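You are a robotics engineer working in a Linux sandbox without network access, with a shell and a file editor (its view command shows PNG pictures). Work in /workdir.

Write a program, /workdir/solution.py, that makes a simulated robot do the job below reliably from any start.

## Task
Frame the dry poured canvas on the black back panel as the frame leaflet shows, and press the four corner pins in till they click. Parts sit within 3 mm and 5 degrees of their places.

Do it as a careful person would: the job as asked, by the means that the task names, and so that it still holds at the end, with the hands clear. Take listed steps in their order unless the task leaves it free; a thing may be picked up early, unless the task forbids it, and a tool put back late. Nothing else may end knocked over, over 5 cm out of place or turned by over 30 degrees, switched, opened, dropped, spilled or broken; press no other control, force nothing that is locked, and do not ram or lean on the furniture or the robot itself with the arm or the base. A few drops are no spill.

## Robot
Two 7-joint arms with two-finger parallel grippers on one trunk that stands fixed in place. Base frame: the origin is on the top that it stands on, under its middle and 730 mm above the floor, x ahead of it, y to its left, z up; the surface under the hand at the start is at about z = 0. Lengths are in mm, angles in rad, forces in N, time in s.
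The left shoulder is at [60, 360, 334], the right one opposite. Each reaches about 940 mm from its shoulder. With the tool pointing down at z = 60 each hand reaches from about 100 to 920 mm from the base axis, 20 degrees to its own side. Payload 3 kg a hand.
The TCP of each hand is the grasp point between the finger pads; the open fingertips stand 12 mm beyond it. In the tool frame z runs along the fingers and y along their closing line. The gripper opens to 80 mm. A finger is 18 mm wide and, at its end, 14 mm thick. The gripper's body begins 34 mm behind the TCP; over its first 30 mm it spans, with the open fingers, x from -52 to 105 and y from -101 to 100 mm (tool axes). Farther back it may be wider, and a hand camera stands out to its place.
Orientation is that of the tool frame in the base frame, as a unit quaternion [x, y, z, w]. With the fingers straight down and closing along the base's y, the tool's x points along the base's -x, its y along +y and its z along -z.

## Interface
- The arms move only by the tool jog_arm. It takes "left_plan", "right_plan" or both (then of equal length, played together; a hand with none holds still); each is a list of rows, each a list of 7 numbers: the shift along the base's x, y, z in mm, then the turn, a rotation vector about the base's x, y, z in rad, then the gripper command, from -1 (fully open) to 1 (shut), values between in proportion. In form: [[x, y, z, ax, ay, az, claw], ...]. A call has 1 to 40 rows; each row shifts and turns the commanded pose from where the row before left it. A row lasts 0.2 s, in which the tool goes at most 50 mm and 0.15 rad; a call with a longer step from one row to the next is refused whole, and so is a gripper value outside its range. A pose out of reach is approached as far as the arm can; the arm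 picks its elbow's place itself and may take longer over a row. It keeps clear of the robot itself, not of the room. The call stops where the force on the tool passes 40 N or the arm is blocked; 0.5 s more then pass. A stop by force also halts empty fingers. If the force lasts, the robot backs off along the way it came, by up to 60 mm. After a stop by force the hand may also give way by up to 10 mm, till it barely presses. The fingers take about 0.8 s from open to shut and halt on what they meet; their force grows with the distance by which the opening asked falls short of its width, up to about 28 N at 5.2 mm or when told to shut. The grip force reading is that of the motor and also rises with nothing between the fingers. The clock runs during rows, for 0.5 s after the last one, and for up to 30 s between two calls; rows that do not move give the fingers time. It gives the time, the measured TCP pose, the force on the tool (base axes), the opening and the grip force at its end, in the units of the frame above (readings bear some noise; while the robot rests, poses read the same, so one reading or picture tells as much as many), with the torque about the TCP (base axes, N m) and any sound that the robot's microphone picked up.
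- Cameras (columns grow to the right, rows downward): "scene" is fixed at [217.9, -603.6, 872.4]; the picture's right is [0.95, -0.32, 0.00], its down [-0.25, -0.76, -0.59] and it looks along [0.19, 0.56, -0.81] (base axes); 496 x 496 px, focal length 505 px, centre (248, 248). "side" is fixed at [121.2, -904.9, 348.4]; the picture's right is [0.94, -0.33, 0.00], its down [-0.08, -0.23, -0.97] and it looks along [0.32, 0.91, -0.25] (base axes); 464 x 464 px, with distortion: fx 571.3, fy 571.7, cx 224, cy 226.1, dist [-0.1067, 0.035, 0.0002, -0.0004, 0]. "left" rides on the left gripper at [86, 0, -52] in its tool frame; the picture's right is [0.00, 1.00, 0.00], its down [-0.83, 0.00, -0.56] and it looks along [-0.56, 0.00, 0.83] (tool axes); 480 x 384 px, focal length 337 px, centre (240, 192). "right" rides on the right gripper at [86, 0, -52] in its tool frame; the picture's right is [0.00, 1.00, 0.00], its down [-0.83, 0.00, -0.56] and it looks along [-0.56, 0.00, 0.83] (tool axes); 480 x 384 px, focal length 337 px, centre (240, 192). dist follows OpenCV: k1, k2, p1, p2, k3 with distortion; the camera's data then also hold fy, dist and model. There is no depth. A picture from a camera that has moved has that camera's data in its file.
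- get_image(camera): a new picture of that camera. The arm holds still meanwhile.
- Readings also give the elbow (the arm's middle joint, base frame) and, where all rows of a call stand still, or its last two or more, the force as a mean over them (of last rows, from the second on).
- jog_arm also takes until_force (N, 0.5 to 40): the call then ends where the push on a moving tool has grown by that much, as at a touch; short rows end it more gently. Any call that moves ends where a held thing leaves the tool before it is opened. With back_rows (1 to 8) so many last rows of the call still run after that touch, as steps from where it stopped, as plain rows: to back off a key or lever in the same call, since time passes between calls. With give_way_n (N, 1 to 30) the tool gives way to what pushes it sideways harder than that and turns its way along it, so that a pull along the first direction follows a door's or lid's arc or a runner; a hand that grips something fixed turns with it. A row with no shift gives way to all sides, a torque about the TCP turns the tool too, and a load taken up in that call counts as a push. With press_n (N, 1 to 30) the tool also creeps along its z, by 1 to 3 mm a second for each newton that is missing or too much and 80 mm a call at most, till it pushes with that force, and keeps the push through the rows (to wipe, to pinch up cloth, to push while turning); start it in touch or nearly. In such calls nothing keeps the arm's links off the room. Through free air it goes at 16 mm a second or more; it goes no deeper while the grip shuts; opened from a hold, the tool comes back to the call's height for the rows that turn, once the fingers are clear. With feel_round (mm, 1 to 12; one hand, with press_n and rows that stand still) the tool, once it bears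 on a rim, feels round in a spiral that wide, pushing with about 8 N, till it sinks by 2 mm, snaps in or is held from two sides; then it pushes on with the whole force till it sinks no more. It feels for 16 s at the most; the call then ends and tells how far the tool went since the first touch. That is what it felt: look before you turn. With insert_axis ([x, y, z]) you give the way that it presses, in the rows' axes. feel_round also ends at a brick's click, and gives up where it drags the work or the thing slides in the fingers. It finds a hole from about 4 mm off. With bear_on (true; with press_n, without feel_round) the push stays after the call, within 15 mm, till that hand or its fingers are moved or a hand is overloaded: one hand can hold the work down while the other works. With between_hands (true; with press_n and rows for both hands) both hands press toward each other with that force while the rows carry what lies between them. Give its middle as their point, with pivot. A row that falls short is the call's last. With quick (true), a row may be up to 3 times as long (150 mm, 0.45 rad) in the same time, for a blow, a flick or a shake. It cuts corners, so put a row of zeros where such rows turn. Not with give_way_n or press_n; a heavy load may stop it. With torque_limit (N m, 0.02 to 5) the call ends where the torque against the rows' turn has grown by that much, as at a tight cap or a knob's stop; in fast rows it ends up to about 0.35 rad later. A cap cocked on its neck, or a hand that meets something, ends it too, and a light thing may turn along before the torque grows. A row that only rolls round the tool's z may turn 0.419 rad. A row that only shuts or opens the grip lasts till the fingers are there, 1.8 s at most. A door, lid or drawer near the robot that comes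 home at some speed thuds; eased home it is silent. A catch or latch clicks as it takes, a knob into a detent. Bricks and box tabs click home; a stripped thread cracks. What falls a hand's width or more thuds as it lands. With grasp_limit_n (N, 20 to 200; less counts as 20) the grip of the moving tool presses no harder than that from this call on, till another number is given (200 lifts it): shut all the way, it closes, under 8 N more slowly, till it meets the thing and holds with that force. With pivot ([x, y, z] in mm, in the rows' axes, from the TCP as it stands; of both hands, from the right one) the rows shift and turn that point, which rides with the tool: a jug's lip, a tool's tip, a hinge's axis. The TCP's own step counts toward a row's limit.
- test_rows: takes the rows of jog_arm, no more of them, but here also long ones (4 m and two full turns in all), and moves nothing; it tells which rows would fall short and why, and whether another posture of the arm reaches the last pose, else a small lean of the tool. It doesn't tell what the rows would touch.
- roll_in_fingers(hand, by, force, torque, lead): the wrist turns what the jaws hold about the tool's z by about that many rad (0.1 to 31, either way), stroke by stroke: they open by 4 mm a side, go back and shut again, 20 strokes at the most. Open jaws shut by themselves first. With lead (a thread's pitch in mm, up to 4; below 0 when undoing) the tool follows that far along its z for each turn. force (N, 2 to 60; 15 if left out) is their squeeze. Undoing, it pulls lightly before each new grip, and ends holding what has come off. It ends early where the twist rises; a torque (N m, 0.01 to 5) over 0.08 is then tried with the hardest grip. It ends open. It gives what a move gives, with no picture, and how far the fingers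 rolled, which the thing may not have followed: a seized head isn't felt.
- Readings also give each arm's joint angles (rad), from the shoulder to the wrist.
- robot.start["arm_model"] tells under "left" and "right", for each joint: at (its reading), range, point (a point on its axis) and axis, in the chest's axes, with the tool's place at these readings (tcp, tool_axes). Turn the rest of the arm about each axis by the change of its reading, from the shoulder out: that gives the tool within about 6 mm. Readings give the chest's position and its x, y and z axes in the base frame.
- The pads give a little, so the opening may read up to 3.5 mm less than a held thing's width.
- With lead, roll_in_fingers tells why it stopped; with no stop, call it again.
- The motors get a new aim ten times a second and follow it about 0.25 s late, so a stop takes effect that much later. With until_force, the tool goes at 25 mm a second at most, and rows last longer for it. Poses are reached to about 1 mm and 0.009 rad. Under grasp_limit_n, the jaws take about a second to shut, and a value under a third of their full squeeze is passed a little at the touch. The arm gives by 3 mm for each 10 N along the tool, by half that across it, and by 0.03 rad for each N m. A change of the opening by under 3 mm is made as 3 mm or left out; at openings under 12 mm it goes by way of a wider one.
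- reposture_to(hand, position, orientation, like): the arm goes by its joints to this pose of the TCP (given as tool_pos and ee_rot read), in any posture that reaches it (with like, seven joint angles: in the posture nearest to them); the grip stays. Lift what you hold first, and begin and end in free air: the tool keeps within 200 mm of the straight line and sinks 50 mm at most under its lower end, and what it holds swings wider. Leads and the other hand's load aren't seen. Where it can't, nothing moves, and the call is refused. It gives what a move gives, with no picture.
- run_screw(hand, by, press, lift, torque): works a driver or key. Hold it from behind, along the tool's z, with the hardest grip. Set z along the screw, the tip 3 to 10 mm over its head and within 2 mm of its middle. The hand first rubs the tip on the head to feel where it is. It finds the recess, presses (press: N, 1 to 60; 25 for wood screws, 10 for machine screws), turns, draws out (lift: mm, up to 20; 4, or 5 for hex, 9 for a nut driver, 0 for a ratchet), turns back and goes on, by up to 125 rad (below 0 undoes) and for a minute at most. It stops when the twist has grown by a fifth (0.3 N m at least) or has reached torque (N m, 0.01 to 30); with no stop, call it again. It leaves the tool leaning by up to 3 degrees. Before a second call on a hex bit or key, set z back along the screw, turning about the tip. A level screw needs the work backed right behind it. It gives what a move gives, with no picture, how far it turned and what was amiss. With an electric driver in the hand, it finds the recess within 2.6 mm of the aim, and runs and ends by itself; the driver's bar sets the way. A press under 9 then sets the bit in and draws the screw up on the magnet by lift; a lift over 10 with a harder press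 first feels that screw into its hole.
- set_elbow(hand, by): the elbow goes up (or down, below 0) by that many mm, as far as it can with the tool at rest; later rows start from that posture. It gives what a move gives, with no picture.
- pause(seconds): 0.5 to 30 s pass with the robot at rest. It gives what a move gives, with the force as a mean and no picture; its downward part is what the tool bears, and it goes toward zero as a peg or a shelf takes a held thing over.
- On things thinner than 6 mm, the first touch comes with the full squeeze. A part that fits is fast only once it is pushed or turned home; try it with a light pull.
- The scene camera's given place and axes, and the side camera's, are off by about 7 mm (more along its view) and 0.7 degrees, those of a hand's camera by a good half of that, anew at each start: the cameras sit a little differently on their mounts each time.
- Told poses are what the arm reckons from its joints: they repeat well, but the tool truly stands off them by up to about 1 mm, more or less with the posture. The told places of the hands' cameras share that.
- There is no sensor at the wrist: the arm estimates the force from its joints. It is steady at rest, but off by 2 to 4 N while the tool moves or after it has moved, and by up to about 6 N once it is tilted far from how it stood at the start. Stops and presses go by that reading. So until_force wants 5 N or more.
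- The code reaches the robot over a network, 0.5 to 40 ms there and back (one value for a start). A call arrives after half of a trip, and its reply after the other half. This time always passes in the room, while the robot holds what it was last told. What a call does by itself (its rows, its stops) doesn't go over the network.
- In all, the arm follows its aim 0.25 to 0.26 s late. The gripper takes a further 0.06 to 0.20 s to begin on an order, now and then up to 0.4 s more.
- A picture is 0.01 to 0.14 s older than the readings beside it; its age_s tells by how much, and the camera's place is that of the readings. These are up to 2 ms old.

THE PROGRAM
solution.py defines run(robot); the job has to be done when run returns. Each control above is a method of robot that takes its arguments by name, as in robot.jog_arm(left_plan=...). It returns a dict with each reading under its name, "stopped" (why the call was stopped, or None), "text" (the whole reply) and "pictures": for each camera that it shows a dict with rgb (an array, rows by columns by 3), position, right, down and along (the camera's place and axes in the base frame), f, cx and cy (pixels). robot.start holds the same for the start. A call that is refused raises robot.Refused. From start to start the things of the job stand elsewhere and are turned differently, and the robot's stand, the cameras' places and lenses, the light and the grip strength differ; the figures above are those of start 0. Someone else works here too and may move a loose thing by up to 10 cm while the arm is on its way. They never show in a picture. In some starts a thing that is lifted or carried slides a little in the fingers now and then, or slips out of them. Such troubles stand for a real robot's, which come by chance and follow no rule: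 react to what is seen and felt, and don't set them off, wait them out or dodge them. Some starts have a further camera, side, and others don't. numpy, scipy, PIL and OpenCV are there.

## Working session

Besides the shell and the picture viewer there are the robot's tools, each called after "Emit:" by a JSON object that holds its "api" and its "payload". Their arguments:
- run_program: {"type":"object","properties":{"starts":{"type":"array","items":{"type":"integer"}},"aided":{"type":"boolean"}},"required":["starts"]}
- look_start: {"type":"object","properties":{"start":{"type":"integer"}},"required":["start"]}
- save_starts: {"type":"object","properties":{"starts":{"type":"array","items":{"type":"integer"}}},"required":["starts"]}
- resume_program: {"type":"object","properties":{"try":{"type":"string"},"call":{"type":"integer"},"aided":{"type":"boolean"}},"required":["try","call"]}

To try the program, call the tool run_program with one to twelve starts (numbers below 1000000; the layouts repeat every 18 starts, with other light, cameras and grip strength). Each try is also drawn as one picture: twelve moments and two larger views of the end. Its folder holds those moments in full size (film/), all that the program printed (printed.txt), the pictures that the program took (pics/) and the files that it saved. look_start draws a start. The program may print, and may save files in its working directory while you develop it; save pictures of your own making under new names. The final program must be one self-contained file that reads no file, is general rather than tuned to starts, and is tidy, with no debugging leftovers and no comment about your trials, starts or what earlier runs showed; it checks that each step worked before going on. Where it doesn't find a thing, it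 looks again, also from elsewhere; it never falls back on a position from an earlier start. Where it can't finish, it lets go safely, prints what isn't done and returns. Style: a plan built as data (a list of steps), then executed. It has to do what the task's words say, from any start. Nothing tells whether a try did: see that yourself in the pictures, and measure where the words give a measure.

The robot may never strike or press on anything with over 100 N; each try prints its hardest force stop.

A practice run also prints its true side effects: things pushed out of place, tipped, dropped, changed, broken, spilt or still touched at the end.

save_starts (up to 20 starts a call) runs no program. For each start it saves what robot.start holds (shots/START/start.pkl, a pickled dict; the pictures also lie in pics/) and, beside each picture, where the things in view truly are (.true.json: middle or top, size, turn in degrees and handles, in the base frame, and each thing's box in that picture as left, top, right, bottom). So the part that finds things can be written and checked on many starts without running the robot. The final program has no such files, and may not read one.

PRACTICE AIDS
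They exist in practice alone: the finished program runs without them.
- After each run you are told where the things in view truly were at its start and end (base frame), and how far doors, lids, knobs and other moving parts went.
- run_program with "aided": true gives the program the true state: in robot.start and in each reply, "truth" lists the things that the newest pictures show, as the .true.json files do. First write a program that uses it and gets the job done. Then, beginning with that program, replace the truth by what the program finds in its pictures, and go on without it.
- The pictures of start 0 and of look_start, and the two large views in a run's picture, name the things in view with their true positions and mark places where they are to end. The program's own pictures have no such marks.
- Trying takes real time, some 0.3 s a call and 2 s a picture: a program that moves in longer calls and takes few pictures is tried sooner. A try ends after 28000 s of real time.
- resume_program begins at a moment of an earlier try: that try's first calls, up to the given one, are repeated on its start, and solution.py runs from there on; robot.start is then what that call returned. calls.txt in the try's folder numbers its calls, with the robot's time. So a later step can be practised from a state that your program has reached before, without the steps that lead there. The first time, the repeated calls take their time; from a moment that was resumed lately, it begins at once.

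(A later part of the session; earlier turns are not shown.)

```bash
cd /workdir && cat src/d_find.py src/g_shop.py
```

```text
# ---------------------------------------------------------------------------------------------
# Finding things in pictures.
# ---------------------------------------------------------------------------------------------

class Lens:
    """How a hand's camera sits off its told pose, and the tints it gives the wooden board."""

    def __init__(self):
        self.error, self.board_tints = np.eye(4), np.zeros(2)


class Part:
    def __init__(self, shape, T):
        self.shape, self.T, self.seated, self.looks = shape, T, False, 0

    @property
    def place(self):
        return self.T[:3, 3]

    @property
    def boxes(self):
        return placed(self.T, self.shape.boxes)


LEVEL = (20, 20, 0, 0, 0, 5)
FREE = (8, 8, 8, 12, 12, 12)
SEARCHED = np.array([(-310, 270), (-480, 480)])
SPOTS = lattice((*np.ptp(SEARCHED, axis=1) / 2, 0), 15) + (*SEARCHED.mean(1), 0)


def within(point, ranges):
    return ((ranges[:, 0] < point) & (point < ranges[:, 1])).all()


def find_panel(view):
    """The bench's frame, roughly, or None if the picture does not show the back panel."""
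    guesses = [(PANEL, shift(*T[:2, 3]) @ turn("z", (heading(T[:3, 0]) + 45) % 90 - 45))
               for T in rectangles([view], black, (200, 200), PANEL_TOP, 3, 3)]
    if guesses:
        score, T, _ = best_fit(guesses, [view], (20, 20, 5, 1, 1, 5))
        if score > 0.45:
            return shift(*T[:2, 3]) @ turn("z", heading(T[:3, 0]))
    return None


def calibrate(views, bench):
    """Finds the panel's pose and the cameras' mounting errors together, from views of the panel.
    Gives the bench's frame and how well the worst view bears it out."""
    lenses = list(dict.fromkeys(view.lens for view in views))
    spreads = [(40, 40, 40, 6, 6, 6)] * len(lenses) + [(1e3, 1e3, 0, 0, 0, 100)]
    prior = np.diag(np.concatenate([stiffness(spread) for spread in spreads]))
    for reach in (30, 24, 18, 14, 10, 7, 5, 4, 3, 2, 2, 1.5):
        normal, pull = prior * (reach / 2) ** 2, np.zeros(len(prior))
        for view in views:
            at, slope, misfit, weight, *_ = view.edge_equations(
                SLAB if reach > 6 else PANEL, bench, reach, placed(bench, STOPS))
            rows, k = np.zeros((len(at), len(prior))), 6 * lenses.index(view.lens)
            rows[:, k:k + 6] = -motion_rows(at, slope, view.camera)
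            rows[:, -6:] = motion_rows(at, slope, bench)
            normal += rows.T * weight @ rows
            pull += rows.T @ (weight * misfit)
        steps = np.linalg.solve(normal, pull).reshape(-1, 6)
        for lens, step in zip(lenses, steps):
            lens.error = lens.error @ twist(step)
        bench = bench @ twist(steps[-1])
    wood = apply(bench, [(x, y, BOARD_TOP) for x in (-135, -120, 120, 135) for y in range(-100, 101, 10)])
    for lens in lenses:
        colours = [sampled(view.smooth, view.project(wood)[None])[0][view.shows(wood)]
                   for view in views if view.lens is lens]
        lens.board_tints = np.median(tints(np.concatenate(colours)), 0)
    return bench, min(fit(PANEL, bench, [view], (1, 1, 0, 0, 0, 0.3), placed(bench, STOPS), (2, 1.5))[0]
                      for view in views)


def find_leaflet(views, bench):
    """The leaflet's pose beyond the board, or None."""
    guesses = sorted((bench @ shift(x, y) for x in range(145, 260, 6) for y in range(-160, 161, 7)),
                     key=lambda T: -math.prod(colour_share(LEAFLET, T, views)))
    score, T, _ = best_fit([(LEAFLET, T) for T in guesses[:8]], views, LEVEL)
    return T if score > 0.4 else None


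def at_height(points, eye, z):
    """The points at heights z that look from the eye like these."""
    return eye + (points - eye) * ((z - eye[2]) / (points[..., 2] - eye[2]))[..., None]


TILTS = np.array([turn("y", pitch) @ turn("x", lean) for lean in (0, 13, -13) for pitch in range(-42, 43, 3)])


def lying(shape, stance, top, eye, floor):
    """The poses in which a shape in a stance may rest on the floor, if it looks from the eye like
    the rectangle at top."""
    points = apply(stance, shape.skin[::2])
    length, rise = np.ptp(points[:, 0]), points[:, 2].max() * (shape is not PIN)
    clouds, rests = clouds_at(TILTS, points - apply(stance, shape.core).mean(0)), {}
    for z, aside in itertools.product(range(5, 86, 10), (0, -5, 5)):
        frame = shift(*at_height(apply(top, (0, aside, 0)), eye, z + rise)[:2]) @ pose(top[:3, :3])
        (room,) = floor.headroom(apply(frame, clouds), -3)
        if abs(room.max() + z) < 9:
            tilt = TILTS[room.argmax()]
            rests.setdefault((round(room.max() / 6), *np.rint(tilt[2, :2] * 7)), (-room.max(), tilt))
    ends = np.outer(BOTH, (length / 2, 0, 0))
    for z, tilt in rests.values():
        a, b = at_height(apply(top, ends), eye, z + rise + apply(tilt, ends)[:, 2])
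        yield shift(*(a + b) / 2 - rise * UP) @ turn("z", heading(b - a)) @ tilt @ stance


def headstands(top, eye, floor):
    """The poses in which a pin may stand on its head, if it looks from the eye like the rectangle."""
    for x in (-20, -10, 0, 10, 20):
        head = apply(top, (x, 0, 0))
        for _ in range(2):
            head = at_height(head, eye, floor.under(head) + 4.5)
        yield shift(*head + HEAD) @ DOWN


def guesses_for(shapes, top, eye, floor):
    """The ways in which things of like-coloured shapes may lie, as (shape, pose)."""
    stances = [(shape, np.eye(4)) for shape in shapes]
    if shapes[0] is PIN:
        stances = [(PIN, turn("z", yaw) @ turn("y", 90)) for yaw in (0, 180)]
        yield from ((PIN, T) for T in headstands(top, eye, floor))
    elif shapes[0] is not CANVAS:
        stances += [(shapes[0], turn("x", roll)) for roll in (90, -90)]
    for shape, stance in stances:
        uneven = shape is LOWER_RAIL or stance[1, 2] != 0 and shape is not PIN
        for T in lying(shape, stance, top, eye, floor):
            yield from ((shape, T @ shift(x)) for x in ((-18, 0, 18) if uneven else (0,)))


def apart(shape, A, B):
    """How far any point of a shape is at pose A from where it is at pose B."""
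    points = np.array([TIP, -TIP]) if shape is PIN else shape.skin
    return np.linalg.norm(apply(A, points) - apply(B, points), axis=1).max()


def overlap(a, b):
    """How much of the one part's core lies within the other part."""
    return inside(apply(a.T, a.shape.core), b.boxes, 2).mean()


def settled(guesses, views, boxes, floor):
    """The best fit of the guesses, also tried farther along its length, as (score, part)."""
    _, T, shape = best_fit(guesses, views, FREE, boxes, floor=floor)
    along = 0.5 * np.eye(3)[shape.long_axis] * math.sqrt(shape.size[shape.long_axis])
    guesses = [(shape, T @ shift(*k * along)) for k in range(-3, 4)]
    if shape is PIN:
        guesses += [(PIN, T @ turn("y", 180))]
    score, T, _ = best_fit(guesses, views, FREE, boxes, (5, 3), floor)
    return score, Part(shape, upright(shape, T))


def upright(shape, T):
    """The same pose of a pin, spun so that its y axis is level and its x axis points down."""
    if shape is not PIN or abs(T[2, 2]) > 0.999:
        return T
    across = unit(np.cross(UP, T[:3, 2]))
    return pose(np.c_[np.cross(across, T[:3, 2]), across, T[:3, 2]], T[:3, 3])


def likenesses(shape, count, views, blinds):
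    """Yields rectangles that look like a shape from above, each with a view that shows it."""
    if shape is PIN:
        size, z, cell = (46, 6), 15, 1
    else:
        size, z, cell = shape.size[:2], 58 if shape is CANVAS else 7 + shape.size[2], 2
        for top in rectangles(views, shape.colour, size, z, cell, 2 * count + 3, blinds):
            yield top, min(views, key=lambda view: np.linalg.norm(view.eye - top[:3, 3]))
    ranked = [[(top, view) for top in rectangles([view], shape.colour, size, z, cell, count + 3, blinds)]
              for view in views]
    yield from filter(None, itertools.chain(*itertools.zip_longest(*ranked)))


def sighted(shapes, count, views, bench, backdrop, floor, known):
    """Up to count things in the views that look like these like-coloured shapes and are not among
    the known parts or in the backdrop, as (score, part) pairs, best first."""
    shape, found = shapes[0], []
    boxes = backdrop + placed(bench, FIXTURES) + [b for part in known for b in part.boxes]
    blinds = backdrop + [b for part in known if part.shape.colour is shape.colour for b in part.boxes]
    if shape is PIN:
        standing = [fit(PIN, bench @ socket, views, (1, 1, 1, 1, 1, 0), boxes) for socket in SOCKETS]
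        found = distinct([(score, Part(PIN, T)) for score, T in standing], known)
    for top, view in likenesses(shape, count, views, blinds):
        sure = [part for score, part in found if score > 0.68]
        if len(sure) >= count:
            break
        spine = apply(top, np.outer(np.linspace(-0.4, 0.4, 7), (shape.size[shape.long_axis], 0, 0)))
        claimed = blinds + [b for part in sure for b in part.boxes]
        if (within(apply(inverse(bench), top[:3, 3])[:2], SEARCHED)
                and hidden(view.eye, spine, claimed, 3).mean() < 0.5):
            near = sorted(views, key=lambda v: np.linalg.norm(v.eye - top[:3, 3]))
            near = [v for v in near if v.shows(spine).sum() > 2][:3]
            guesses = list(guesses_for(shapes, top, view.eye, floor))
            if near and guesses:
                found = distinct([*found, settled(guesses, near, boxes, floor)], known)
    return found[:count]


def distinct(found, known):
    """The best of those (score, part) pairs that claim the same place."""
    kept = []
    for score, part in sorted(found, key=lambda f: -f[0]):
        if score > 0.3 and not any(overlap(part, other) > 0.25 for other in [*known, *(p for _, p in kept)]):
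            kept.append((score, part))
    return kept


# ---------------------------------------------------------------------------------------------
# The workshop: the arms, what is known of the bench, and looking about.
# ---------------------------------------------------------------------------------------------

class Shop:
    def __init__(self, robot):
        self.robot, self.readings = robot, dict(robot.start)
        self.arms = [Arm(robot, self.readings, name, side) for name, side in (("right", -1), ("left", 1))]
        self.right, self.left = self.arms
        self.bench, self.backdrop, self.scenery, self.parts = None, [], [], []
        self.lost, self.strays = [], []
        self.odds = {shape: 0.02 + 0.1 * inside(SPOTS, BOARD.boxes, 40) for shape in SEATS}
        self.room = Relief([box((0, 750), (-750, 800), (0, 120)), box((480, 750), (-750, 800), (0, 270))])
        self.ground = self.room

    def furnish(self, leaflet_boxes):
        """Builds the relief of the room round the board, and that of the ground with the board on it."""
        columns = [b for arm in self.arms for b in placed(shift(*arm.chain.shoulder[:2]), COLUMN)]
        self.backdrop = leaflet_boxes + columns + MAST + placed(self.bench, LAUNDRY)
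        self.room = Relief(self.backdrop + placed(self.bench, WALLS))
        self.put_board(self.bench)

    def put_board(self, bench):
        """Takes note of where the board is now, with all that lies on it."""
        for part in self.parts:
            local = inverse(self.bench) @ part.T
            if inside(local[:3, 3] * (1, 1, 0), BOARD.boxes, 1):
                part.T = bench @ local
        fixtures = placed(bench, FIXTURES + PEG_BOXES)
        self.bench, self.scenery, self.ground = bench, self.backdrop + fixtures, Relief(fixtures, self.room)

    def boxes(self, *but):
        """The boxes of the parts that no hand holds, but for some."""
        skipped = [*but, *(arm.load for arm in self.arms)]
        return [b for part in self.parts if part not in skipped for b in part.boxes]

    def loose(self, *shapes):
        return [part for part in self.parts if part.shape in shapes and not part.seated]

    def relief(self, *but):
        return Relief(self.boxes(*but), self.ground)

    def other(self, arm):
        return self.left if arm is self.right else self.right

    def room_for(self, arm):
        """The relief that an arm has to keep clear of, with the other one if that is at work."""
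        return Relief([] if self.other(arm).parked else self.other(arm).boxes, self.relief())

    def go(self, arm, goal):
        self.make_way(arm)
        self.travel(arm, goal)

    def make_way(self, arm):
        if not self.other(arm).load:
            self.park(self.other(arm))

    def travel(self, arm, goal):
        arm.goal, refused = goal, []
        if not arm.load and arm.gap < arm.opening - 2:
            arm.set_gap(arm.gap)
        for _ in range(4):
            for T, angles in route(arm, goal, self.room_for(arm), refused):
                try:
                    arm.pass_to(T, angles)
                except Blocked:
                    refused.append(T[:3, 3])
                    break
            else:
                return
        raise Trouble(f"the {arm.name} arm finds no way")

    def within_reach(self, arm, goal):
        """Whether a hand can be taken to a pose, the other one being out of the way."""
        self.make_way(arm)
        return arm.reaches(goal)

    def park(self, arm):
        if not arm.parked:
            self.travel(arm, arm.rest)

    def look(self, arm, T):
        self.go(arm, T)
        return arm.look()

    def nearer_arm(self, place):
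        return min(self.arms, key=lambda arm: np.linalg.norm(place - arm.chain.shoulder))

    def arm_at_work(self):
        return max(self.arms, key=lambda arm: math.dist(arm.aim[:3, 3], arm.rest[:3, 3]))

    def forget(self, part):
        """Gives a part up as lost. It is likely to be near, unless others were lost at that place."""
        doubts = sum(math.dist(part.place, place) < 30 for place in self.lost)
        away = np.linalg.norm(apply(self.bench, SPOTS)[:, :2] - part.place[:2], axis=1)
        self.odds[part.shape] += 0.3 ** doubts * np.exp(-(away / 130) ** 2)
        self.parts.remove(part)
        self.lost.append(part.place)
        self.strays.append(part.shape)

    def free_seats(self, shape):
        """The seats for a shape that no part has taken. A pin's seat goes by the rail that it is in."""
        seats = self.bench @ np.array(SEATS[shape])
        for rail in self.parts:
            if shape is PIN and rail.shape is UPPER_RAIL and rail.seated:
                for hole in apply(rail.T, [(-90, 0, 0), (90, 0, 0)]):
                    nearest = np.linalg.norm(seats[:, :3, 3] - hole, axis=1).argmin()
                    seats[nearest, :2, 3] += 0.7 * (hole - seats[nearest, :3, 3])[:2]
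        taken = [part.place for part in self.parts if part.shape is shape and part.seated]
        return [S for S in seats if all(math.dist(S[:3, 3], place) > 20 for place in taken)]

    def relief_before(self, shape, *but):
        """The relief as it will be when the parts that go in before this shape are in their seats."""
        earlier = list(itertools.takewhile(lambda other: other is not shape, SEATS))
        seated = [b for other in earlier for S in SEATS[other] for b in placed(self.bench @ S, other.boxes)]
        return Relief(seated, self.relief(*but, *self.loose(*earlier)))

    def missing(self, shapes):
        return sum(len(SEATS[shape]) for shape in shapes) - sum(part.shape in shapes for part in self.parts)

    def sight_parts(self, views):
        """Adds whatever the views show of the parts that are missing, and gives those."""
        known = len(self.parts)
        for lookalikes in LOOKALIKES:
            shapes = [shape for shape in lookalikes if self.missing([shape])]
            if shapes and views:
                found = sighted(shapes, self.missing(shapes), views, self.bench, self.backdrop,
                                self.relief(), self.parts)
                for score, part in found:
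                    if score > SURE and self.missing([part.shape]):
                        self.parts.append(part)
        return self.parts[known:]


SURE, LIKELY = 0.62, 0.45
LOOKALIKES = [[CANVAS], RAILS, [SPACER], [PIN]]
OVERVIEWS = [(330, 20), (330, -160), (330, 180), (440, 0)]
PANEL_VIEWS = [(50, 20), (0, -5), (0, 34), (-100, 10)]


def glance(shop, arm, place, distance, yaw, pitch):
    """A picture of a place in the bench's frame, from as near to this side as the arm gets with ease."""
    changes = np.array(list(itertools.product((0, 30, 60), (0, -20, 20), (0, -12, 12))))
    poses = np.array([looking_at(apply(shop.bench @ shift(x), place), distance, yaw + a, pitch + b)
                      for x, a, b in changes])
    (costs,) = hand_costs([arm], poses, shop.ground, (abs(changes) / (30, 20, 12)).sum(1))
    return shop.look(arm, poses[costs.argmin()])


def panel_views(shop, arm):
    arm.gap = FULL_OPENING
    return [glance(shop, arm, PANEL_TOP * UP, 240, yaw * arm.side, pitch) for yaw, pitch in PANEL_VIEWS]


def follow_board(shop):
    """Measures whether the board, which lies loose on the table, has been nudged. Gives the views."""
    views, seated = panel_views(shop, shop.arm_at_work()), [part for part in shop.parts if part.seated]
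    members = [(BOARD, shop.bench), (SLAB, shop.bench), *((part.shape, part.T) for part in seated)]
    whole = joined("board", [(shape, inverse(shop.bench) @ T) for shape, T in members])
    guesses = [(whole, shop.bench @ shift(x, y)) for x, y in lattice((28, 28), 14)]
    score, bench, _ = best_fit(guesses, views, LEVEL, shop.backdrop + shop.boxes(*seated), (12, 8, 5, 3))
    if score > LIKELY and apart(SLAB, bench, shop.bench) > 2.5:
        shop.put_board(bench)
    return views


def survey(shop):
    """Finds the panel, the leaflet and the loose parts, and how the hands' cameras are mounted."""
    for arm in shop.arms:
        arm.lens = Lens()
    for x, y in OVERVIEWS:
        overview = shop.look(shop.right, looking_at((x, y, 0), 440, 0, CAMERA_LEAN))
        shop.bench = find_panel(overview)
        if shop.bench is not None:
            break
    else:
        raise Trouble("the back panel is not in sight")
    shop.furnish(placed(shop.bench, BEYOND_BOARD))
    of_panel, of_leaflet, of_board = [], [], [overview]
    for arm in shop.arms:
        of_panel += panel_views(shop, arm)
        of_leaflet.append(shop.look(arm, tool_pose(apply(shop.bench, (40, 70 * arm.side, 320)))))
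        for y in (100, 230, 355):
            of_board.append(glance(shop, arm, (0, y * arm.side, 0), 345, -90 * arm.side, 34))
    bench, agreement = calibrate(of_panel, shop.bench)
    if agreement < 0.4:
        raise Trouble("the pictures of the back panel do not agree")
    shop.bench = fit(BOARD, bench, of_board, (0, 0, 0, 0, 0, 1), placed(bench, PANEL.boxes))[1]
    leaflet = find_leaflet(of_leaflet, shop.bench)
    shop.furnish(placed(shop.bench, BEYOND_BOARD) if leaflet is None else placed(leaflet, LEAFLET.boxes))
    shop.sight_parts(of_board + of_leaflet)
```

```bash
cd /workdir && sed -n 1,360p src/i_skills.py
```

```text
# ---------------------------------------------------------------------------------------------
# Looking closely.
# ---------------------------------------------------------------------------------------------

MOST_LOOKS = 20


def two_views(shop, arm, points, distance, boxes):
    """Two pictures of these points from different sides, each where the boxes hide few of them."""
    shop.make_way(arm)
    middle, relief = points.mean(0), shop.room_for(arm)
    poses = np.array([looking_at(middle, distance * k, yaw, pitch)
                      for k in (1, 1.3, 1.8) for yaw in range(0, 360, 20) for pitch in (-15, 5, 20, 34, 55)])
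    eyes = clouds_at(poses, CAMERA_PLACE[None])[:, 0]
    sights = eyes - middle
    costs = summed(2 * np.log(np.linalg.norm(sights, axis=1) / distance),
                   lambda k: tightness(relief, clouds_at(poses[k], OPEN_HAND_SKIN), (10, 20), (25, 40)))
    costs = summed(hand_costs([arm], poses, relief, costs)[0],
                   lambda k: [4 * hidden(eye, points, boxes).mean() for eye in eyes[k]])
    arm.gap, views = FULL_OPENING, []
    while len(views) < 2 and np.isfinite(costs.min()):
        turns = [np.linalg.norm(step_between(arm.aim, T)[3:]) for T in poses]
        k = np.argmin(costs + 0.3 * np.array(turns))
        costs[k] = np.inf
        if shop.within_reach(arm, poses[k]):
            views.append(shop.look(arm, poses[k]))
            costs += 5 * ramp(unit(sights) @ unit(sights[k]), 0.8, 0.95)
    return views


def close_views(shop, arm, shape, T, boxes):
    return two_views(shop, arm, apply(T, shape.core[::2]), 150 + 0.45 * max(shape.size), boxes)


def search(shop, shape):
    """Looks for the missing parts of a shape, each time where one is likeliest to lie unseen."""
    relief, boxes, odds = shop.relief(), shop.scenery + shop.boxes(), shop.odds[shape]
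    spots = apply(shop.bench, SPOTS)
    spots[:, 2] = relief.under(spots) + 6
    odds[spots[:, 2] > 80] = 0
    near = np.linalg.norm(spots[::7, None] - spots, axis=2) < 90
    for _ in range(MOST_LOOKS):
        patch = near[np.argmax(near @ odds)]
        points = spots[patch][np.argsort(-odds[patch])[:60]]
        odds[patch] *= 0.5
        views = two_views(shop, shop.nearer_arm(points[0]), points, 270, boxes)
        for view in views:
            central = np.linalg.norm(view.project(spots) - view.centre, axis=1) < 170
            odds[view.shows(spots, boxes) & central] *= 0.35
        for part in shop.sight_parts(views):
            if not confirm(shop, shop.nearer_arm(part.place), part):
                shop.parts.remove(part)
        if not shop.missing([shape]):
            return
    raise Stuck(f"the {shape.name} is nowhere to be seen")


def find_strays(shop):
    """Looks at once for whatever has been lost, so that no hand runs into it."""
    while shop.strays:
        shape = shop.strays.pop()
        if shop.missing([shape]):
            with contextlib.suppress(Stuck):
                search(shop, shape)


def floor_of(shop, part):
    """The relief of what a loose part may rest on, or None for one that sits on pegs or in a hole."""
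    if part.shape is PIN and part.T[2, 2] > 0.9 or misfit(shop, part) < 22:
        return None
    return shop.relief(*(other for other in shop.parts if other.place[2] >= part.place[2]))


def nearest_seat(shop, part):
    seats = alike(part.shape, shop.bench @ np.array(SEATS[part.shape]))
    return min(seats, key=lambda S: apart(part.shape, S, part.T))


def misfit(shop, part):
    return apart(part.shape, nearest_seat(shop, part), part.T)


def lose(shop, part, why):
    shop.forget(part)
    raise Trouble(f"the {part.shape.name} {why}")


def confirm(shop, arm, part):
    """Measures where a part is, from close by. Tells whether it is there."""
    boxes = shop.scenery + shop.boxes(part)
    views = close_views(shop, arm, part.shape, part.T, boxes)
    guesses = [part.T]
    if part.shape is CANVAS:
        level = shift(*part.place[:2], SEATS[CANVAS][0][2, 3] + 5) @ turn("z", heading(part.T[:3, 0]))
        guesses += [level @ turn("z", a) @ shift(5) @ turn("y", 4.5) @ turn("z", -a)
                    for a in (0, 90, 180, 270)]
    found = [settled([(part.shape, T) for T in guesses], views, boxes, floor_of(shop, part))]
    if found[0][0] < SURE and views:
        others = [other for other in shop.parts if other is not part]
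        anew = sighted([part.shape], 1, views, shop.bench, shop.backdrop, shop.relief(part), others)
        found += [(score, seen) for score, seen in anew
                  if score > SURE and (found[0][0] < LIKELY or math.dist(seen.place, part.place) < 30)]
    score, seen = max(found, key=lambda pair: pair[0])
    if score > LIKELY:
        part.T = seen.T
    return score > LIKELY


def inspect(shop, arm, part):
    if not confirm(shop, arm, part):
        lose(shop, part, "is not where it was")
    part.looks += 1


def last_look(shop, part, *arms):
    """Measures once more, from just above it, where on the level a part is, if it can be seen."""
    views, boxes = [arm.look() for arm in arms], shop.scenery + shop.boxes(part)
    steep = abs(part.T[2, :3]) > 0.7
    if colour_share(part.shape, part.T, views, boxes)[1] < 0.25:
        return
    score, T = fit(part.shape, part.T, views, np.r_[3 * ~steep, 3 * steep], boxes, (12, 8, 5, 3, 2, 2))
    if score < 0.3 or math.dist(T[:3, 3], part.place) > 4:
        lose(shop, part, "has been moved")
    part.T = T


def look_at_load(shop, arm):
    """Measures how a part sits in the fingers, between which it may have slid and swivelled."""
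    part = arm.load
    closing = abs(arm.hold[1, :3]) > 0.7
    spread = np.r_[np.where(closing, 0.7, 2), np.where(closing, 4, 1.5)]
    anchors = [TIP, HEAD] if part.shape is PIN else [apply(inverse(arm.hold), 6 * UP)]
    score, T = fit(part.shape, arm.T @ arm.hold, [arm.look()], spread, shop.boxes(),
                   (16, 12, 8, 5, 3, 2, 2), anchors=anchors)
    if score > 0.2:
        arm.hold = inverse(arm.T) @ T
    part.T = arm.T @ arm.hold


# ---------------------------------------------------------------------------------------------
# Taking parts and setting them down.
# ---------------------------------------------------------------------------------------------

def hover_over(shop, T, height):
    """The tool pose above T whose fingers are that far above all that is near them."""
    (room,) = shop.relief().headroom(finger_clouds(T[None], 0, 20), 2)
    return shift(z=max(height - room[0], height)) @ T


def take(shop, pick):
    arm, part, relief = pick.arm, pick.part, shop.relief(pick.part)
    gaps = [gap for gap in (8, 6, 4.5, 3.5)
            if relief.headroom(finger_clouds((part.T @ pick.grip)[None], pick.width, gap), 3)[0] > 0.7]
    arm.gap = pick.width + 2 * max(gaps, default=LEAST_GAP)
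    shop.go(arm, hover_over(shop, part.T @ pick.grip, 20))
    last_look(shop, part, arm)
    goal = part.T @ pick.grip
    arm.move(hover_over(shop, goal, 4), speed=8)
    if arm.touch(goal, 8, 3) and arm.T[2, 3] > goal[2, 3] + 1.2:
        raise Trouble(f"the fingers met something beside the {part.shape.name}")
    miss = apply(inverse(arm.T), goal[:3, 3]) * (1, 0, 1)
    arm.set_gap(0)
    (width,) = widths_across(part.shape, pick.square[None], -2)
    if not width - 4 < arm.opening < pick.width + 2:
        raise Trouble(f"the fingers missed the {part.shape.name}")
    if arm.touch(shift(z=12) @ arm.aim, 18, 4):
        raise Trouble(f"the {part.shape.name} is caught on something")
    arm.load, arm.hold = part, shift(*miss) @ inverse(pick.square)
    arm.move(shift(z=25) @ arm.aim, speed=8)
    look_at_load(shop, arm)


def let_go(shop, arm):
    part = arm.load
    part.T = arm.T @ arm.hold
    arm.load = None
    arm.set_gap(arm.opening + 1 + 2 * RELEASE_GAP)
    arm.move(hover_over(shop, arm.aim, 20), speed=8)
    return part


def best_landing(shop, arm, targets, most_drop):
    """The best of the target poses for what a hand holds, and how far above it to let go; or None."""
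    part, grip = arm.load, inverse(arm.hold)
    costs, drops = landings([arm], part.shape, grip[None], np.array(targets), shop.relief(), most_drop)
    for k in np.argsort(costs[0, 0])[:8]:
        if np.isfinite(costs[0, 0, k]) and shop.within_reach(arm, shift(z=drops[0, k]) @ targets[k] @ grip):
            return targets[k], drops[0, k]
    return None


def resting_places(shop, arm):
    """Yields poses on level ground, well clear of the frame, for what a hand holds, as (cost, pose).
    What cannot be laid flat is let go at a slant, or else from a little higher up."""
    shape, grip, relief = arm.load.shape, inverse(arm.hold), shop.relief()
    spots = [(x, y) for x in range(-210, 121, 30) for y in range(-350, 351, 25) if max(abs(x), abs(y)) > 170]
    flat = alike(PIN, [LYING]) if shape is PIN else np.array([turn("x", a) for a in (0, 90, -90)])
    manners = [(slant, 0, 12) for slant in (0, -13, 13, -26, 26, 52) if shape is PIN or not slant]
    for slant, lift, margin in manners + [(slant, 12, 3) for slant in (0, -18, 18)]:
        stances = turn("y", slant) @ flat
        stance = stances[np.argmin((stances @ grip)[:, 2, 2])]
        stance = shift(z=-apply(stance, shape.skin)[:, 2].min()) @ stance
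        targets = np.array([shop.bench @ shift(x, y) @ turn("z", yaw) @ stance
                            for x, y in spots for yaw in range(0, 360, 45)])
        clouds = clouds_at(targets, shape.skin[::3])
        low = relief.under(clouds, -6).min(1)
        near, far = relief.under(clouds, margin).max(1), relief.under(clouds, 40).max(1)
        targets[:, 2, 3] += low + lift
        level = (near - low < 1) & (low < BOARD_TOP + 1) & (off_columns(clouds, arm) > 25)
        aside = abs(targets[:, 1, 3] - shop.bench[1, 3])
        costs = np.where(level, ramp(far - low, 0, 30) + ramp(aside, 200, 600), np.inf)
        costs = summed(costs, lambda k: landings([arm], shape, grip[None], targets[k], relief, 3)[0][0, 0])
        best = np.argsort(costs)[:np.isfinite(costs).sum()][:90]
        yield from ((costs[k] + abs(slant) / 13 + lift / 3, targets[k]) for k in best[::1 + len(best) // 35])


def set_down(shop, arm, target):
    shop.go(arm, shift(z=20) @ target @ inverse(arm.hold))
    look_at_load(shop, arm)
    goal = target @ inverse(arm.hold)
    if not arm.touch(shift(z=6) @ goal, 18, 5):
        arm.touch(shift(z=-1) @ goal, 6)
    let_go(shop, arm).T = target


def lay_down(shop, arm):
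    """Lays what a hand holds where it is best to be taken again."""
    shape, relief, options = arm.load.shape, shop.relief_before(arm.load.shape), []
    for cost, T in resting_places(shop, arm):
        best = min((total for total, _ in options), default=np.inf)
        if best - cost < 1.2 + 0.2 * len(options) + 0.8 * (shape is not PIN):
            break
        if shop.within_reach(arm, T @ inverse(arm.hold)):
            most = min(best - cost, BY_THE_OTHER_HAND + BY_THE_TABLE)
            later = pick_cost(shop.arms, Part(shape, T), shop.free_seats(shape), relief, most)
            options.append((cost + later, T))
    if not options:
        raise Trouble(f"there is no room to lay down the {shape.name}")
    set_down(shop, arm, min(options, key=lambda option: option[0])[1])


def crowding(relief, place):
    """How much stands round a place, from 0 to 1."""
    around = np.concatenate([radius * circle(24)[0] for radius in (25, 50, 90, 130)])
    return ramp(relief.under(place + around), BOARD_TOP, 100).mean()


def can_slide(points, way, relief, margin):
    passed = points + np.linspace(0, 1, 40)[:, None, None] * way
    room = passed[..., 2] - relief.under(passed, margin)
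    return (room > np.minimum(room[0], 0) - 2).all()


def ways_out(shop, part, relief):
    """Shifts, roughly along its length, over which a part can slide; the most helpful first. If it
    can be taken at all, only those that make this easier."""
    def effort(way):
        return pick_cost(shop.arms, Part(part.shape, shift(*way) @ part.T), [], relief, HOPELESS)

    along, now, ways = unit(part.T[:3, part.shape.long_axis] * (1, 1, 0)), effort(0 * UP), []
    for angle, length in itertools.product((0, 20, -20, 180, 160, -160), (20, 45, 75)):
        way = length * apply(turn("z", angle), along)
        if can_slide(apply(part.T, part.shape.skin), way, relief, -1):
            later = effort(way)
            if later < now - 1 or now == HOPELESS:
                ways.append((later + 10 * crowding(relief, part.place + way) + length / 100, way))
    return [way for _, way in sorted(ways, key=lambda pair: pair[0])]


def pushes(shop, pin, relief):
    """The straight ways over which a pin's head can be pushed, as (crowding at the end, length, frame
    on the ground under the head with x along the way); those that end most in the open first."""
    head, ways = apply(pin.T, HEAD), []
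    for angle, length in itertools.product(range(0, 360, 10), (45, 75, 110, 160, 220)):
        frame = shift(*head[:2], relief.under(head)) @ turn("z", angle + heading(shop.bench[:3, 0]))
        end = apply(frame, (length, 0, 0))
        in_range = within(apply(inverse(shop.bench), end)[:2], SEARCHED + (15, -15))
        if in_range and can_slide(frame[None, :3, 3], end - frame[:3, 3], relief, 6):
            ways.append((crowding(relief, end), length, frame))
    return sorted(ways, key=lambda way: way[0])


def find_again(shop, arm, pin, way):
    """Pins roll where they like, so those near the way of a push are looked for afresh."""
    track = pin.place + np.outer(np.linspace(0, 1.3, 14), way)
    for other in shop.loose(PIN):
        if np.linalg.norm(track - other.place, axis=1).min() < 40:
            other.T = shift(*way / 2) @ other.T
            shop.forget(other)
    shop.sight_parts(two_views(shop, arm, track, 230, shop.scenery + shop.boxes()))


def least_dip(frame, edge, stroke, relief):
    """The slope at which an edge that starts on the ground clears everything, while it is moved to
    these places on the x axis of a frame. Its points lie 2 mm apart."""
    heights = relief.under(apply(frame, edge + np.outer(stroke, (1, 0, 0))[:, None]), 2).max(0) - frame[2, 3]
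    return max(np.where(heights > 0.5, (heights + 0.6) / np.arange(1, 2 * len(edge), 2), 0).max(), 0.07)


def strokes_along(shop, pin, frame, length, relief):
    """Ways to push a pin's head along the x axis of a frame on the ground under it, with the side of
    a lower rail whose +x end dips to the ground so far beyond it, as (cost, poses of the rail).
    Unless it is pushed on its face, the head rolls round the tip, and it must neither get past the
    rail's end nor under the rail."""
    local = inverse(frame) @ pin.T
    (ahead, aside, _), behind = apply(local, TIP), apply(local, PIN.skin)[:, 0].min() - 16
    balls = np.array([[*arm.chain.shoulder[:2], BALL_HEIGHT] for arm in shop.arms])
    for side, beyond in itertools.product(BOTH, (13, 19, 25, 32, 40, 50, 60)):
        edge = np.outer(beyond - np.arange(1, 200, 2), (0, side, 0))
        slope = least_dip(frame, edge, np.arange(behind - 10, length - 5, 4), relief)
        past_tip = beyond - side * aside
        swings_out = side * aside < 8 and (ahead > 0 or past_tip * slope < 7)
        tip_cover = past_tip - swings_out * math.hypot(ahead, aside)
        cover = beyond if ahead > 4 * abs(aside) else min(beyond, tip_cover)
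        if slope > 0.55 or cover < 8 or beyond * slope > 11.5:
            continue
        dip = math.degrees(math.atan(slope))
        blade = shift(0, side * beyond, 0.5) @ turn("z", 90 * side) @ turn("y", dip) @ shift(-100, 0, 17)
        stations = np.linspace(behind, length - 17, 2 + length // 20)
        poses = np.array([frame @ shift(x) @ blade for x in stations])
        away = np.linalg.norm(clouds_at(poses, LOWER_RAIL.skin)[:, :, None] - balls, axis=3)
        if away.min() > BALL_RADIUS + 1.5:
            yield 3 * slope + 3 * ramp(cover, 30, 8) + 2 * ramp(max(beyond, past_tip) * slope, 8, 16), poses


def strokes(shop, pin):
    """Strokes that push a pin to where it can be taken, or at least farther into the open, and not
    away from the panel, as (cost, poses of the rail, shift of the pin), cheapest first."""
    relief, inwards, found = shop.relief(pin), unit(shop.bench[:3, 3] - pin.place), []
    ways = ((crowded, length * frame[:3, 0], list(strokes_along(shop, pin, frame, length, relief)))
            for crowded, length, frame in pushes(shop, pin, relief) if frame[:3, 0] @ inwards > 0)
    for crowded, way, options in itertools.islice((way for way in ways if way[2]), 14):
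        later = pick_cost(shop.arms, Part(PIN, shift(*way) @ pin.T), [], relief, AWKWARD)
        if later < AWKWARD or crowded < 0.8 * crowding(relief, apply(pin.T, HEAD)):
            found += [(cost + later + 10 * crowded, poses, way) for cost, poses in options]
    return sorted(found, key=lambda stroke: stroke[0])


def make_stroke(shop, pick, poses):
    """Takes a rail through three poses, draws it back as it came to the second, and puts it away."""
    arm, rail = pick.arm, pick.part
    inspect(shop, arm, rail)
    origin = rail.T
    take(shop, pick)
    shop.go(arm, shift(z=10) @ poses[0] @ inverse(arm.hold))
    look_at_load(shop, arm)
    arm.move(*poses @ inverse(arm.hold), speed=5, until_force=12)
    arm.move(shift(*10 * UP + (poses[0] - poses[1])[:3, 3]) @ arm.aim, speed=5)
    look_at_load(shop, arm)
    set_down(shop, arm, origin)


def sweep(shop, pin):
    """Takes a loose lower rail by one end, and pushes a pin into the open with the other. Tells
    whether there was a way to do that."""
    grips = HANDLES.square[(HANDLES.detours == DIRECT) & (HANDLES.square[:, 0, 3] < 0)]
    widths, shallowness = widths_across(LOWER_RAIL, grips), ramp(grips[:, 2, 3], 18, 22)
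    relief = shop.relief(pin)
```

```bash
cd /workdir && sed -n 360,700p src/i_skills.py
```

```text
    relief = shop.relief(pin)
    ends = [(rail, turn("z", a)) for rail in shop.loose(LOWER_RAIL) for a in (0, 180)]
    taking = np.array([pick_costs(shop.arms, rail.T @ spin @ grips, widths, shop.relief(rail))
                       for rail, spin in ends])
    for _, poses, way in strokes(shop, pin) if ends else ():
        holding = [hand_costs(shop.arms, T @ grips, relief) for T in poses[[0, len(poses) // 2, -1]]]
        costs = taking + shallowness + np.max(holding, 0)
        for e, a, g in zip(*np.unravel_index(np.argsort(costs, None)[:4], costs.shape)):
            (rail, spin), arm = ends[e], shop.arms[a]
            stops = np.array([rail.T @ spin, poses[0] @ shift(-40), poses[0], poses[-1]])
            if costs[e, a, g] < 8 and all(shop.within_reach(arm, T @ grips[g]) for T in stops):
                grip = spin @ grips[g]
                pick = Pick(costs[e, a, g], rail, arm, grip, grip, widths[g], BY_THE_TABLE)
                make_stroke(shop, pick, stops[1:] @ spin)
                find_again(shop, arm, pin, way)
                return True
    return False


def best_slide(shop, poses, costs, way, relief, opening=0):
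    """The best arm and tool pose from which to slide fingertips along a way, or None."""
    def fingers(k):
        shares = np.linspace(0, 1, 2 + int(np.linalg.norm(way) / 15))
        rooms = [relief.headroom(finger_clouds(shift(*share * way) @ poses[k], opening, 0), 2)[0]
                 for share in shares]
        return np.where(np.min(rooms, 0) > 0.7, 0, np.inf)

    def hand(k):
        return np.where(relief.headroom(clouds_at(poses[k], HAND_SKIN), 2)[0] > 1.5, 0, np.inf)

    costs = summed(costs, hand, fingers)
    costs[np.argsort(costs)[2 * BATCH:]] = np.inf
    costs = np.tile(costs, (len(shop.arms), 1))
    for share in (0, 1, 0.5):
        ruled_out = np.where(costs.min(0) < np.inf, 0, np.inf)
        costs += hand_costs(shop.arms, shift(*share * way) @ poses, relief, ruled_out) / 3
    for a, k in zip(*np.unravel_index(np.argsort(costs, None)[:6], costs.shape)):
        arm = shop.arms[a]
        if costs[a, k] < AWKWARD and shop.within_reach(arm, poses[k]) and arm.reaches(shift(*way) @ poses[k]):
            return arm, poses[k]
    return None


def slide(shop, part, way, arm, T, opening=0):
    """Lowers fingertips to a pose, or presses them on what they meet before, and slides them along
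    a way."""
    spot, arm.gap = inverse(part.T) @ T, opening
    shop.go(arm, hover_over(shop, T, 20))
    arm.shunned.append(T)
    last_look(shop, part, arm)
    arm.move(shift(z=14) @ part.T @ spot, speed=6)
    if arm.touch(part.T @ spot, 6, 1.5):
        arm.move(shift(z=-2) @ arm.aim, speed=1)
    arm.touch(shift(*way) @ arm.aim, 15, 3)
    slid = (arm.T - part.T @ spot)[:2, 3]
    arm.move(shift(*-unit(way)) @ arm.T, hover_over(shop, arm.T, 20), speed=8)
    if part.shape is PIN:
        find_again(shop, arm, part, way)
    else:
        part.T = shift(*slid) @ part.T


def shoving_stances(opening):
    """Tool poses from which to push what lies at a frame's origin along its x axis, with how far aside
    the fingers pass and what each pose costs. Of open fingers, the front one pushes."""
    places = (12, 16, 20, 24, 32, 42), (0, -6, 6, -11, 11, -17, 17)
    if opening:
        turns = (4, 10, 16, 22), (90, 270), (-10, 0, 10), (-10, 0, 26, 32)
    else:
        turns = (0,), (0, 90, 180, 270), range(-20, 21, 10), (-25, -12, -5, 0, 20, 38)
    stances = np.array(list(itertools.product(*places, *turns)))
    poses = [tips_at(shift(-behind, aside) @ turn("y", dip) @ turn("z", side + yaw), lean, 6)
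             for behind, aside, dip, side, yaw, lean in stances]
    poses = np.array([T @ shift(y=-math.copysign(opening / 2, T[0, 1])) for T in poses])
    return poses, stances[:, 1], abs(stances) @ (1 / 12, 1 / 6, 1 / 25, 0, 1 / 20, 1 / 25)


def shove(shop, pin):
    """Pushes a pin into the open, along with any pins in its way: with shut fingertips, or else with
    one open finger, which gets closer to a wall. Tells whether there was a way to do that."""
    relief, cluttered, head = shop.relief(*shop.loose(PIN)), shop.relief(), apply(pin.T, HEAD)
    ways = [way for way in pushes(shop, pin, relief) if way[0] < 0.8 * crowding(relief, head)]
    for opening in (0, FULL_OPENING):
        stances, asides, own_costs = shoving_stances(opening)
        for _, length, frame in sorted(ways, key=lambda way: way[0] + way[1] / 1500 + (way[1] > 200)):
            poses, way = shift(z=head[2] - frame[2, 3]) @ frame @ stances, length * frame[:3, 0]
            lifts = (0.7 - cluttered.headroom(finger_clouds(poses, opening, 0), 1)[0]).clip(0)
            poses[:, 2, 3] += lifts
            core = apply(inverse(frame) @ pin.T, PIN.core)
            meets = ((abs(asides[:, None] - core[:, 1]) < 8) & (lifts[:, None] < core[:, 2] - 0.5)).any(1)
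            costs = np.where(meets, own_costs + lifts / 10, np.inf)
            best = best_slide(shop, poses, costs, way, relief, opening)
            if best:
                slide(shop, pin, way, *best, opening)
                return True
    return False


def drag(shop, part):
    """Presses shut fingertips on a part, short of a rail's holes, and draws it towards the open. Their
    edge has to lie across a pin, or it would squeeze it aside. Tells whether there was a way to do that."""
    shape, relief, own = part.shape, shop.relief(part), Relief(part.boxes)
    along = part.T[:3, shape.long_axis]
    reaches = np.clip(np.array([-0.45, -0.25, 0, 0.25, 0.45]) * max(shape.size), -72, 72)
    spots = part.place + np.outer(reaches, along)
    spots[:, 2] = own.under(spots, 1)
    frames = [shift(*spot) @ turn("z", yaw) for spot in spots for yaw in range(0, 360, 15)]
    poses = np.array([tips_at(frame, lean, 3) for frame in frames for lean in (-25, -15, 0, 20, 38)])
    on_top = own.headroom(finger_clouds(poses, 0, 0), 0)[0] > -5.5
    steady = (shape is not PIN) | (poses[:, 2, 2] < -0.99) | (abs(poses[:, :3, 1] @ along) < 0.8)
    costs = np.where(on_top & steady, 3 * (1 + poses[:, 2, 2]), np.inf)
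    for way in ways_out(shop, part, relief):
        best = best_slide(shop, poses, costs, way, relief)
        if best:
            slide(shop, part, way, *best)
            return True
    return False


def hand_over(shop, giver):
    """Passes a bar that is held by its top and bottom to the other hand, which takes its sides.
    Tells whether there was room for that."""
    taker, part, own, relief = shop.other(giver), giver.load, inverse(giver.hold), shop.relief()
    taken = placed(own, HAND_BOXES + finger_boxes(0, 60))
    hand = np.concatenate([HAND_SKIN, skin(finger_boxes(0, 50), 6)])
    grips = GRIPS[part.shape].square[GRIPS[part.shape].detours < BY_THE_OTHER_HAND]
    grips = [G for G in grips
             if not any(inside(apply(G @ shift(z=z), hand), taken, 5).any() for z in (0, -20, -40))]
    ahead = 90 * giver.side * np.sign(own[0, 3])
    stances = itertools.product((350, 420), (-70, 0, 70), (-25, 0, 25), (35, 45, 55))
    places = np.array([shift(x, y, 300) @ turn("z", ahead + yaw) @ turn("x", math.copysign(roll, -own[1, 2]))
                       for x, y, yaw, roll in stances])
    if not grips:
        return False

    def aside(arm, T):
        return shift(0, 110 * arm.side) @ T @ shift(z=-40)

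    def costs_for(arm, poses):
        (there,) = hand_costs([arm], poses, relief)
        return hand_costs([arm], aside(arm, poses), relief, there).reshape(len(places), -1)

    costs = costs_for(taker, (places[:, None] @ grips).reshape(-1, 4, 4)) + costs_for(giver, places @ own)
    costs += [abs(G[0, 3]) / 60 + G[2, 3] / 10 for G in grips]
    if not np.isfinite(costs.min()):
        return False
    p, g = np.unravel_index(costs.argmin(), costs.shape)
    place, grip = places[p], grips[g]
    shop.go(giver, place @ own)
    look_at_load(shop, giver)
    goal, taker.gap = part.T @ grip, 45
    shop.travel(taker, aside(taker, goal))
    if not taker.move(goal @ shift(z=-40), goal, speed=5, until_force=18):
        taker.set_gap(0)
    if abs(taker.opening - part.shape.size[1]) < 3:
        taker.load, taker.hold, giver.load = part, inverse(grip), None
    empty = giver if taker.load else taker
    empty.set_gap(55)
    empty.move(empty.aim @ shift(z=-40), aside(empty, empty.aim), speed=10)
    shop.park(empty)
    if empty is taker:
        raise Trouble(f"the {part.shape.name} did not pass from hand to hand")
    look_at_load(shop, taker)
    return True


# ---------------------------------------------------------------------------------------------
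# Putting parts in their seats.
# ---------------------------------------------------------------------------------------------

def spiral(count, lengthwise, crosswise):
    """Level offsets that cover the ground evenly from the middle outwards, about so far apart."""
    k = np.arange(count)
    ways = np.c_[lengthwise * np.sin(2.4 * k), crosswise * np.cos(2.4 * k), 0 * k]
    return np.sqrt(k / np.pi)[:, None] * ways


def feel_in(arm, goal, offsets, rim, depth, force):
    """Lowers what a hand holds at one offset after another, till it sinks past the height of a rim
    on its way down to a depth. Both are heights above the goal. Tells whether it did."""
    for offset in offsets:
        aim = shift(*offset) @ goal
        arm.move(shift(z=max(rim + 3 - (arm.aim - goal)[2, 3], 0)) @ arm.aim, shift(z=rim + 3) @ aim, speed=2)
        for _ in range(3):
            if not arm.touch(shift(z=depth) @ aim, force, 1.2) or (arm.T - goal)[2, 3] > rim - 0.8:
                break
        if (arm.T - goal)[2, 3] < (rim + depth) / 2:
            return True
    return False


def lower_pin(arm, target, drop):
    """Tells whether the pin went into its hole."""
    goal, rim = target @ inverse(arm.hold), FIRST_MEETS[PIN]
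    offsets = apply(turn("z", heading(goal[:3, 1]) + 90), spiral(12, 2.9, 2.1))
    if not feel_in(arm, goal, offsets, rim, rim - 10, 6):
        return False
    arm.touch(shift(z=drop + 1 - (arm.aim - goal)[2, 3]) @ arm.aim, 14, 2)
    return True


def levelled(T):
    """The pose of a bar that is stood upright on the middle line of its underside."""
    return shift(*apply(T, -17 * UP) + 17 * UP) @ turn("z", heading(T[:3, 0]))


def edge_in(arm, target):
    """An upper rail only just fits between the lower ones, so its far end goes in first, a little
    outside the frame, and feels for its neighbour. Gives the target as that shows it to be, or None."""
    grip = inverse(arm.hold)
    frame = levelled(target) @ turn("z", 180 * (grip[0, 3] > 0))
    outside = shift(*4 * unit(target[:2, 2])) @ target @ grip

    def at(x, z, dip):
        moved = shift(x + 80, 0, z - 17) @ turn("y", dip) @ shift(-80, 0, 17)
        return frame @ moved @ inverse(frame) @ outside

    arm.move(at(-5, 24, 6), speed=3)
    if arm.touch(at(-5, 10.5, 6), 8) or not arm.touch(at(8, 10.5, 6), 7, 0.4):
        return None
    x = frame[:3, 0] @ (arm.aim - at(0, 10.5, 6))[:3, 3] + 0.4
    if arm.touch(at(x, 12, 0), 9, 1.5):
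        return None
    return shift(*(x - 1.3) * frame[:3, 0]) @ target


def lower_bar(shop, arm, target, drop):
    """Tells whether the bar went onto its pegs."""
    shape, offsets = arm.load.shape, spiral(16, 1.8, 1.4)
    if shape is UPPER_RAIL:
        target, offsets = edge_in(arm, target), spiral(10, 0.5, 1.7)
    if target is None:
        return False
    goal = target @ inverse(arm.hold)
    if not feel_in(arm, goal, apply(turn("z", heading(target[:3, 0])), offsets), PEG_HEIGHT, max(drop, 3), 9):
        return False
    arm.touch(shift(z=drop - 1.5 * (shape is SPACER) - (arm.aim - goal)[2, 3]) @ arm.aim, 9, 1.2)
    if shape in RAILS:
        upright = shift(*(arm.aim - goal)[:2, 3]) @ levelled(target) @ inverse(arm.hold)
        arm.set_gap(arm.opening + 4.5)
        arm.move(hover_over(shop, upright, 1), speed=1.5)
    return True


def seat(shop, arm):
    """Takes what a hand holds to a free seat, and lets go once it is felt to have gone in. Tells
    whether a seat was within the hand's reach."""
    part, shape = arm.load, arm.load.shape
    most_drop = MOST_DROP[shape] + HOLD_DOUBT
    for _ in range(2):
        landing = best_landing(shop, arm, ways_in(shape, shop.free_seats(shape)), most_drop)
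        if landing is None:
            return False
        shop.go(arm, shift(z=FIRST_MEETS[shape] + 20) @ landing[0] @ inverse(arm.hold))
        look_at_load(shop, arm)
        landing = best_landing(shop, arm, landing[:1], most_drop + 0.5)
        if landing and (lower_pin(arm, *landing) if shape is PIN else lower_bar(shop, arm, *landing)):
            let_go(shop, arm)
            part.T = shift(z=9 * (shape is PIN)) @ nearest_seat(shop, part)
            return True
        arm.move(shift(z=15) @ arm.aim, speed=3)
        look_at_load(shop, arm)
    raise Trouble(f"the {shape.name} does not go into its seat")


def press_pin(shop, pin):
    """Presses a pin home with shut fingertips, and feels how high its head then stands."""
    hole = nearest_seat(shop, pin)
    poses = np.array([tool_pose(apply(hole, FINGERTIP * UP - TIP), yaw) for yaw in range(0, 360, 30)])
    idle = [[arm is not shop.arm_at_work()] for arm in shop.arms]
    costs = hand_costs(shop.arms, poses, shop.relief(pin)) + idle
    a, k = np.unravel_index(costs.argmin(), costs.shape)
    arm, home = shop.arms[a], poses[k]
    arm.gap = 0
    shop.go(arm, shift(z=45) @ home)
    shop.readings["heard"] = ""
    for force, speed in ((6, 3), (18, 1.5), (26, 1.5), (34, 1.5)):
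        arm.touch(shift(z=-0.4 * force - 4) @ home, force, speed)
        proud = arm.T[2, 3] - home[2, 3]
        if proud < -4 or proud < 1.5 and force > 6 and "snap" in shop.readings["heard"]:
            break
    arm.move(shift(z=45) @ home, speed=10)
    if proud < -4:
        lose(shop, pin, "is not in its hole")
    pin.T, pin.seated = shift(z=max(proud, 0)) @ hole, proud < 1.5


def lay_canvas(shop, canvas):
    """Squeezes the canvas between the open fingers of both hands and carries it onto the spacers.
    Its far side goes down first and is drawn against its spacer, so that the near side clears the other."""
    holds = {arm: tool_pose((0, 90 * arm.side, 5.5), -90 * arm.side) for arm in (shop.left, shop.right)}

    def facing():
        return max(alike(CANVAS, [canvas.T]), key=lambda T: T[0, 0])

    def carry(*poses, speed, **options):
        return drive({arm: [T @ hold for T in poses] for arm, hold in holds.items()}, speed, **options)

    def between_hands():
        return np.mean([(arm.T @ inverse(hold))[:3, 3] for arm, hold in holds.items()], 0)

    shop.park(shop.right)
    for arm, hold in holds.items():
        arm.gap = FULL_OPENING
        shop.travel(arm, shift(40, 0, 110) @ facing() @ hold)
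    last_look(shop, canvas, *holds)
    T = facing()
    carry(shift(z=30) @ T, speed=12)
    if carry(T, speed=5, until_force=8):
        raise Trouble("the fingers met something beside the canvas")
    drive({arm: [arm.aim] * 10 for arm in holds}, 5, exact=False, between_hands=True, press_n=15)
    if not 162 < math.dist(*(arm.T[:3, 3] for arm in holds)) < 173:
        raise Trouble("the hands missed the canvas")
    T = T @ shift(y=apply(inverse(T), between_hands())[1])
    holds = {arm: inverse(T) @ arm.aim for arm in holds}
    (seat_pose,) = shop.free_seats(CANVAS)
    carry(shift(z=10) @ T, speed=3)
    carry(shift(15, 0, 88 - T[2, 3]) @ T, shift(z=88 - seat_pose[2, 3]) @ seat_pose,
          shift(z=18) @ seat_pose, speed=10)
    home = shift(*seat_pose[:3, 3] + 18 * UP - between_hands()) @ seat_pose
    way_in = [(4, 16, 5), (4, 8, 5), (-2, 8, 5), (-2, 4.5, 0), (0, 4, 0)]
    carry(*(home @ shift(x, 0, z) @ turn("y", dip) for x, z, dip in way_in), speed=1.5)
    carry(shift(z=-3) @ home, speed=1.5, until_force=8)
    way_out = [(0, 0), (0, 25), (50, 80)]
    drive({arm: [shift(x, 8 * arm.side, z) @ arm.aim for x, z in way_out] for arm in holds}, 8)
    canvas.T = seat_pose
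    for arm in shop.arms:
        shop.park(arm)
```

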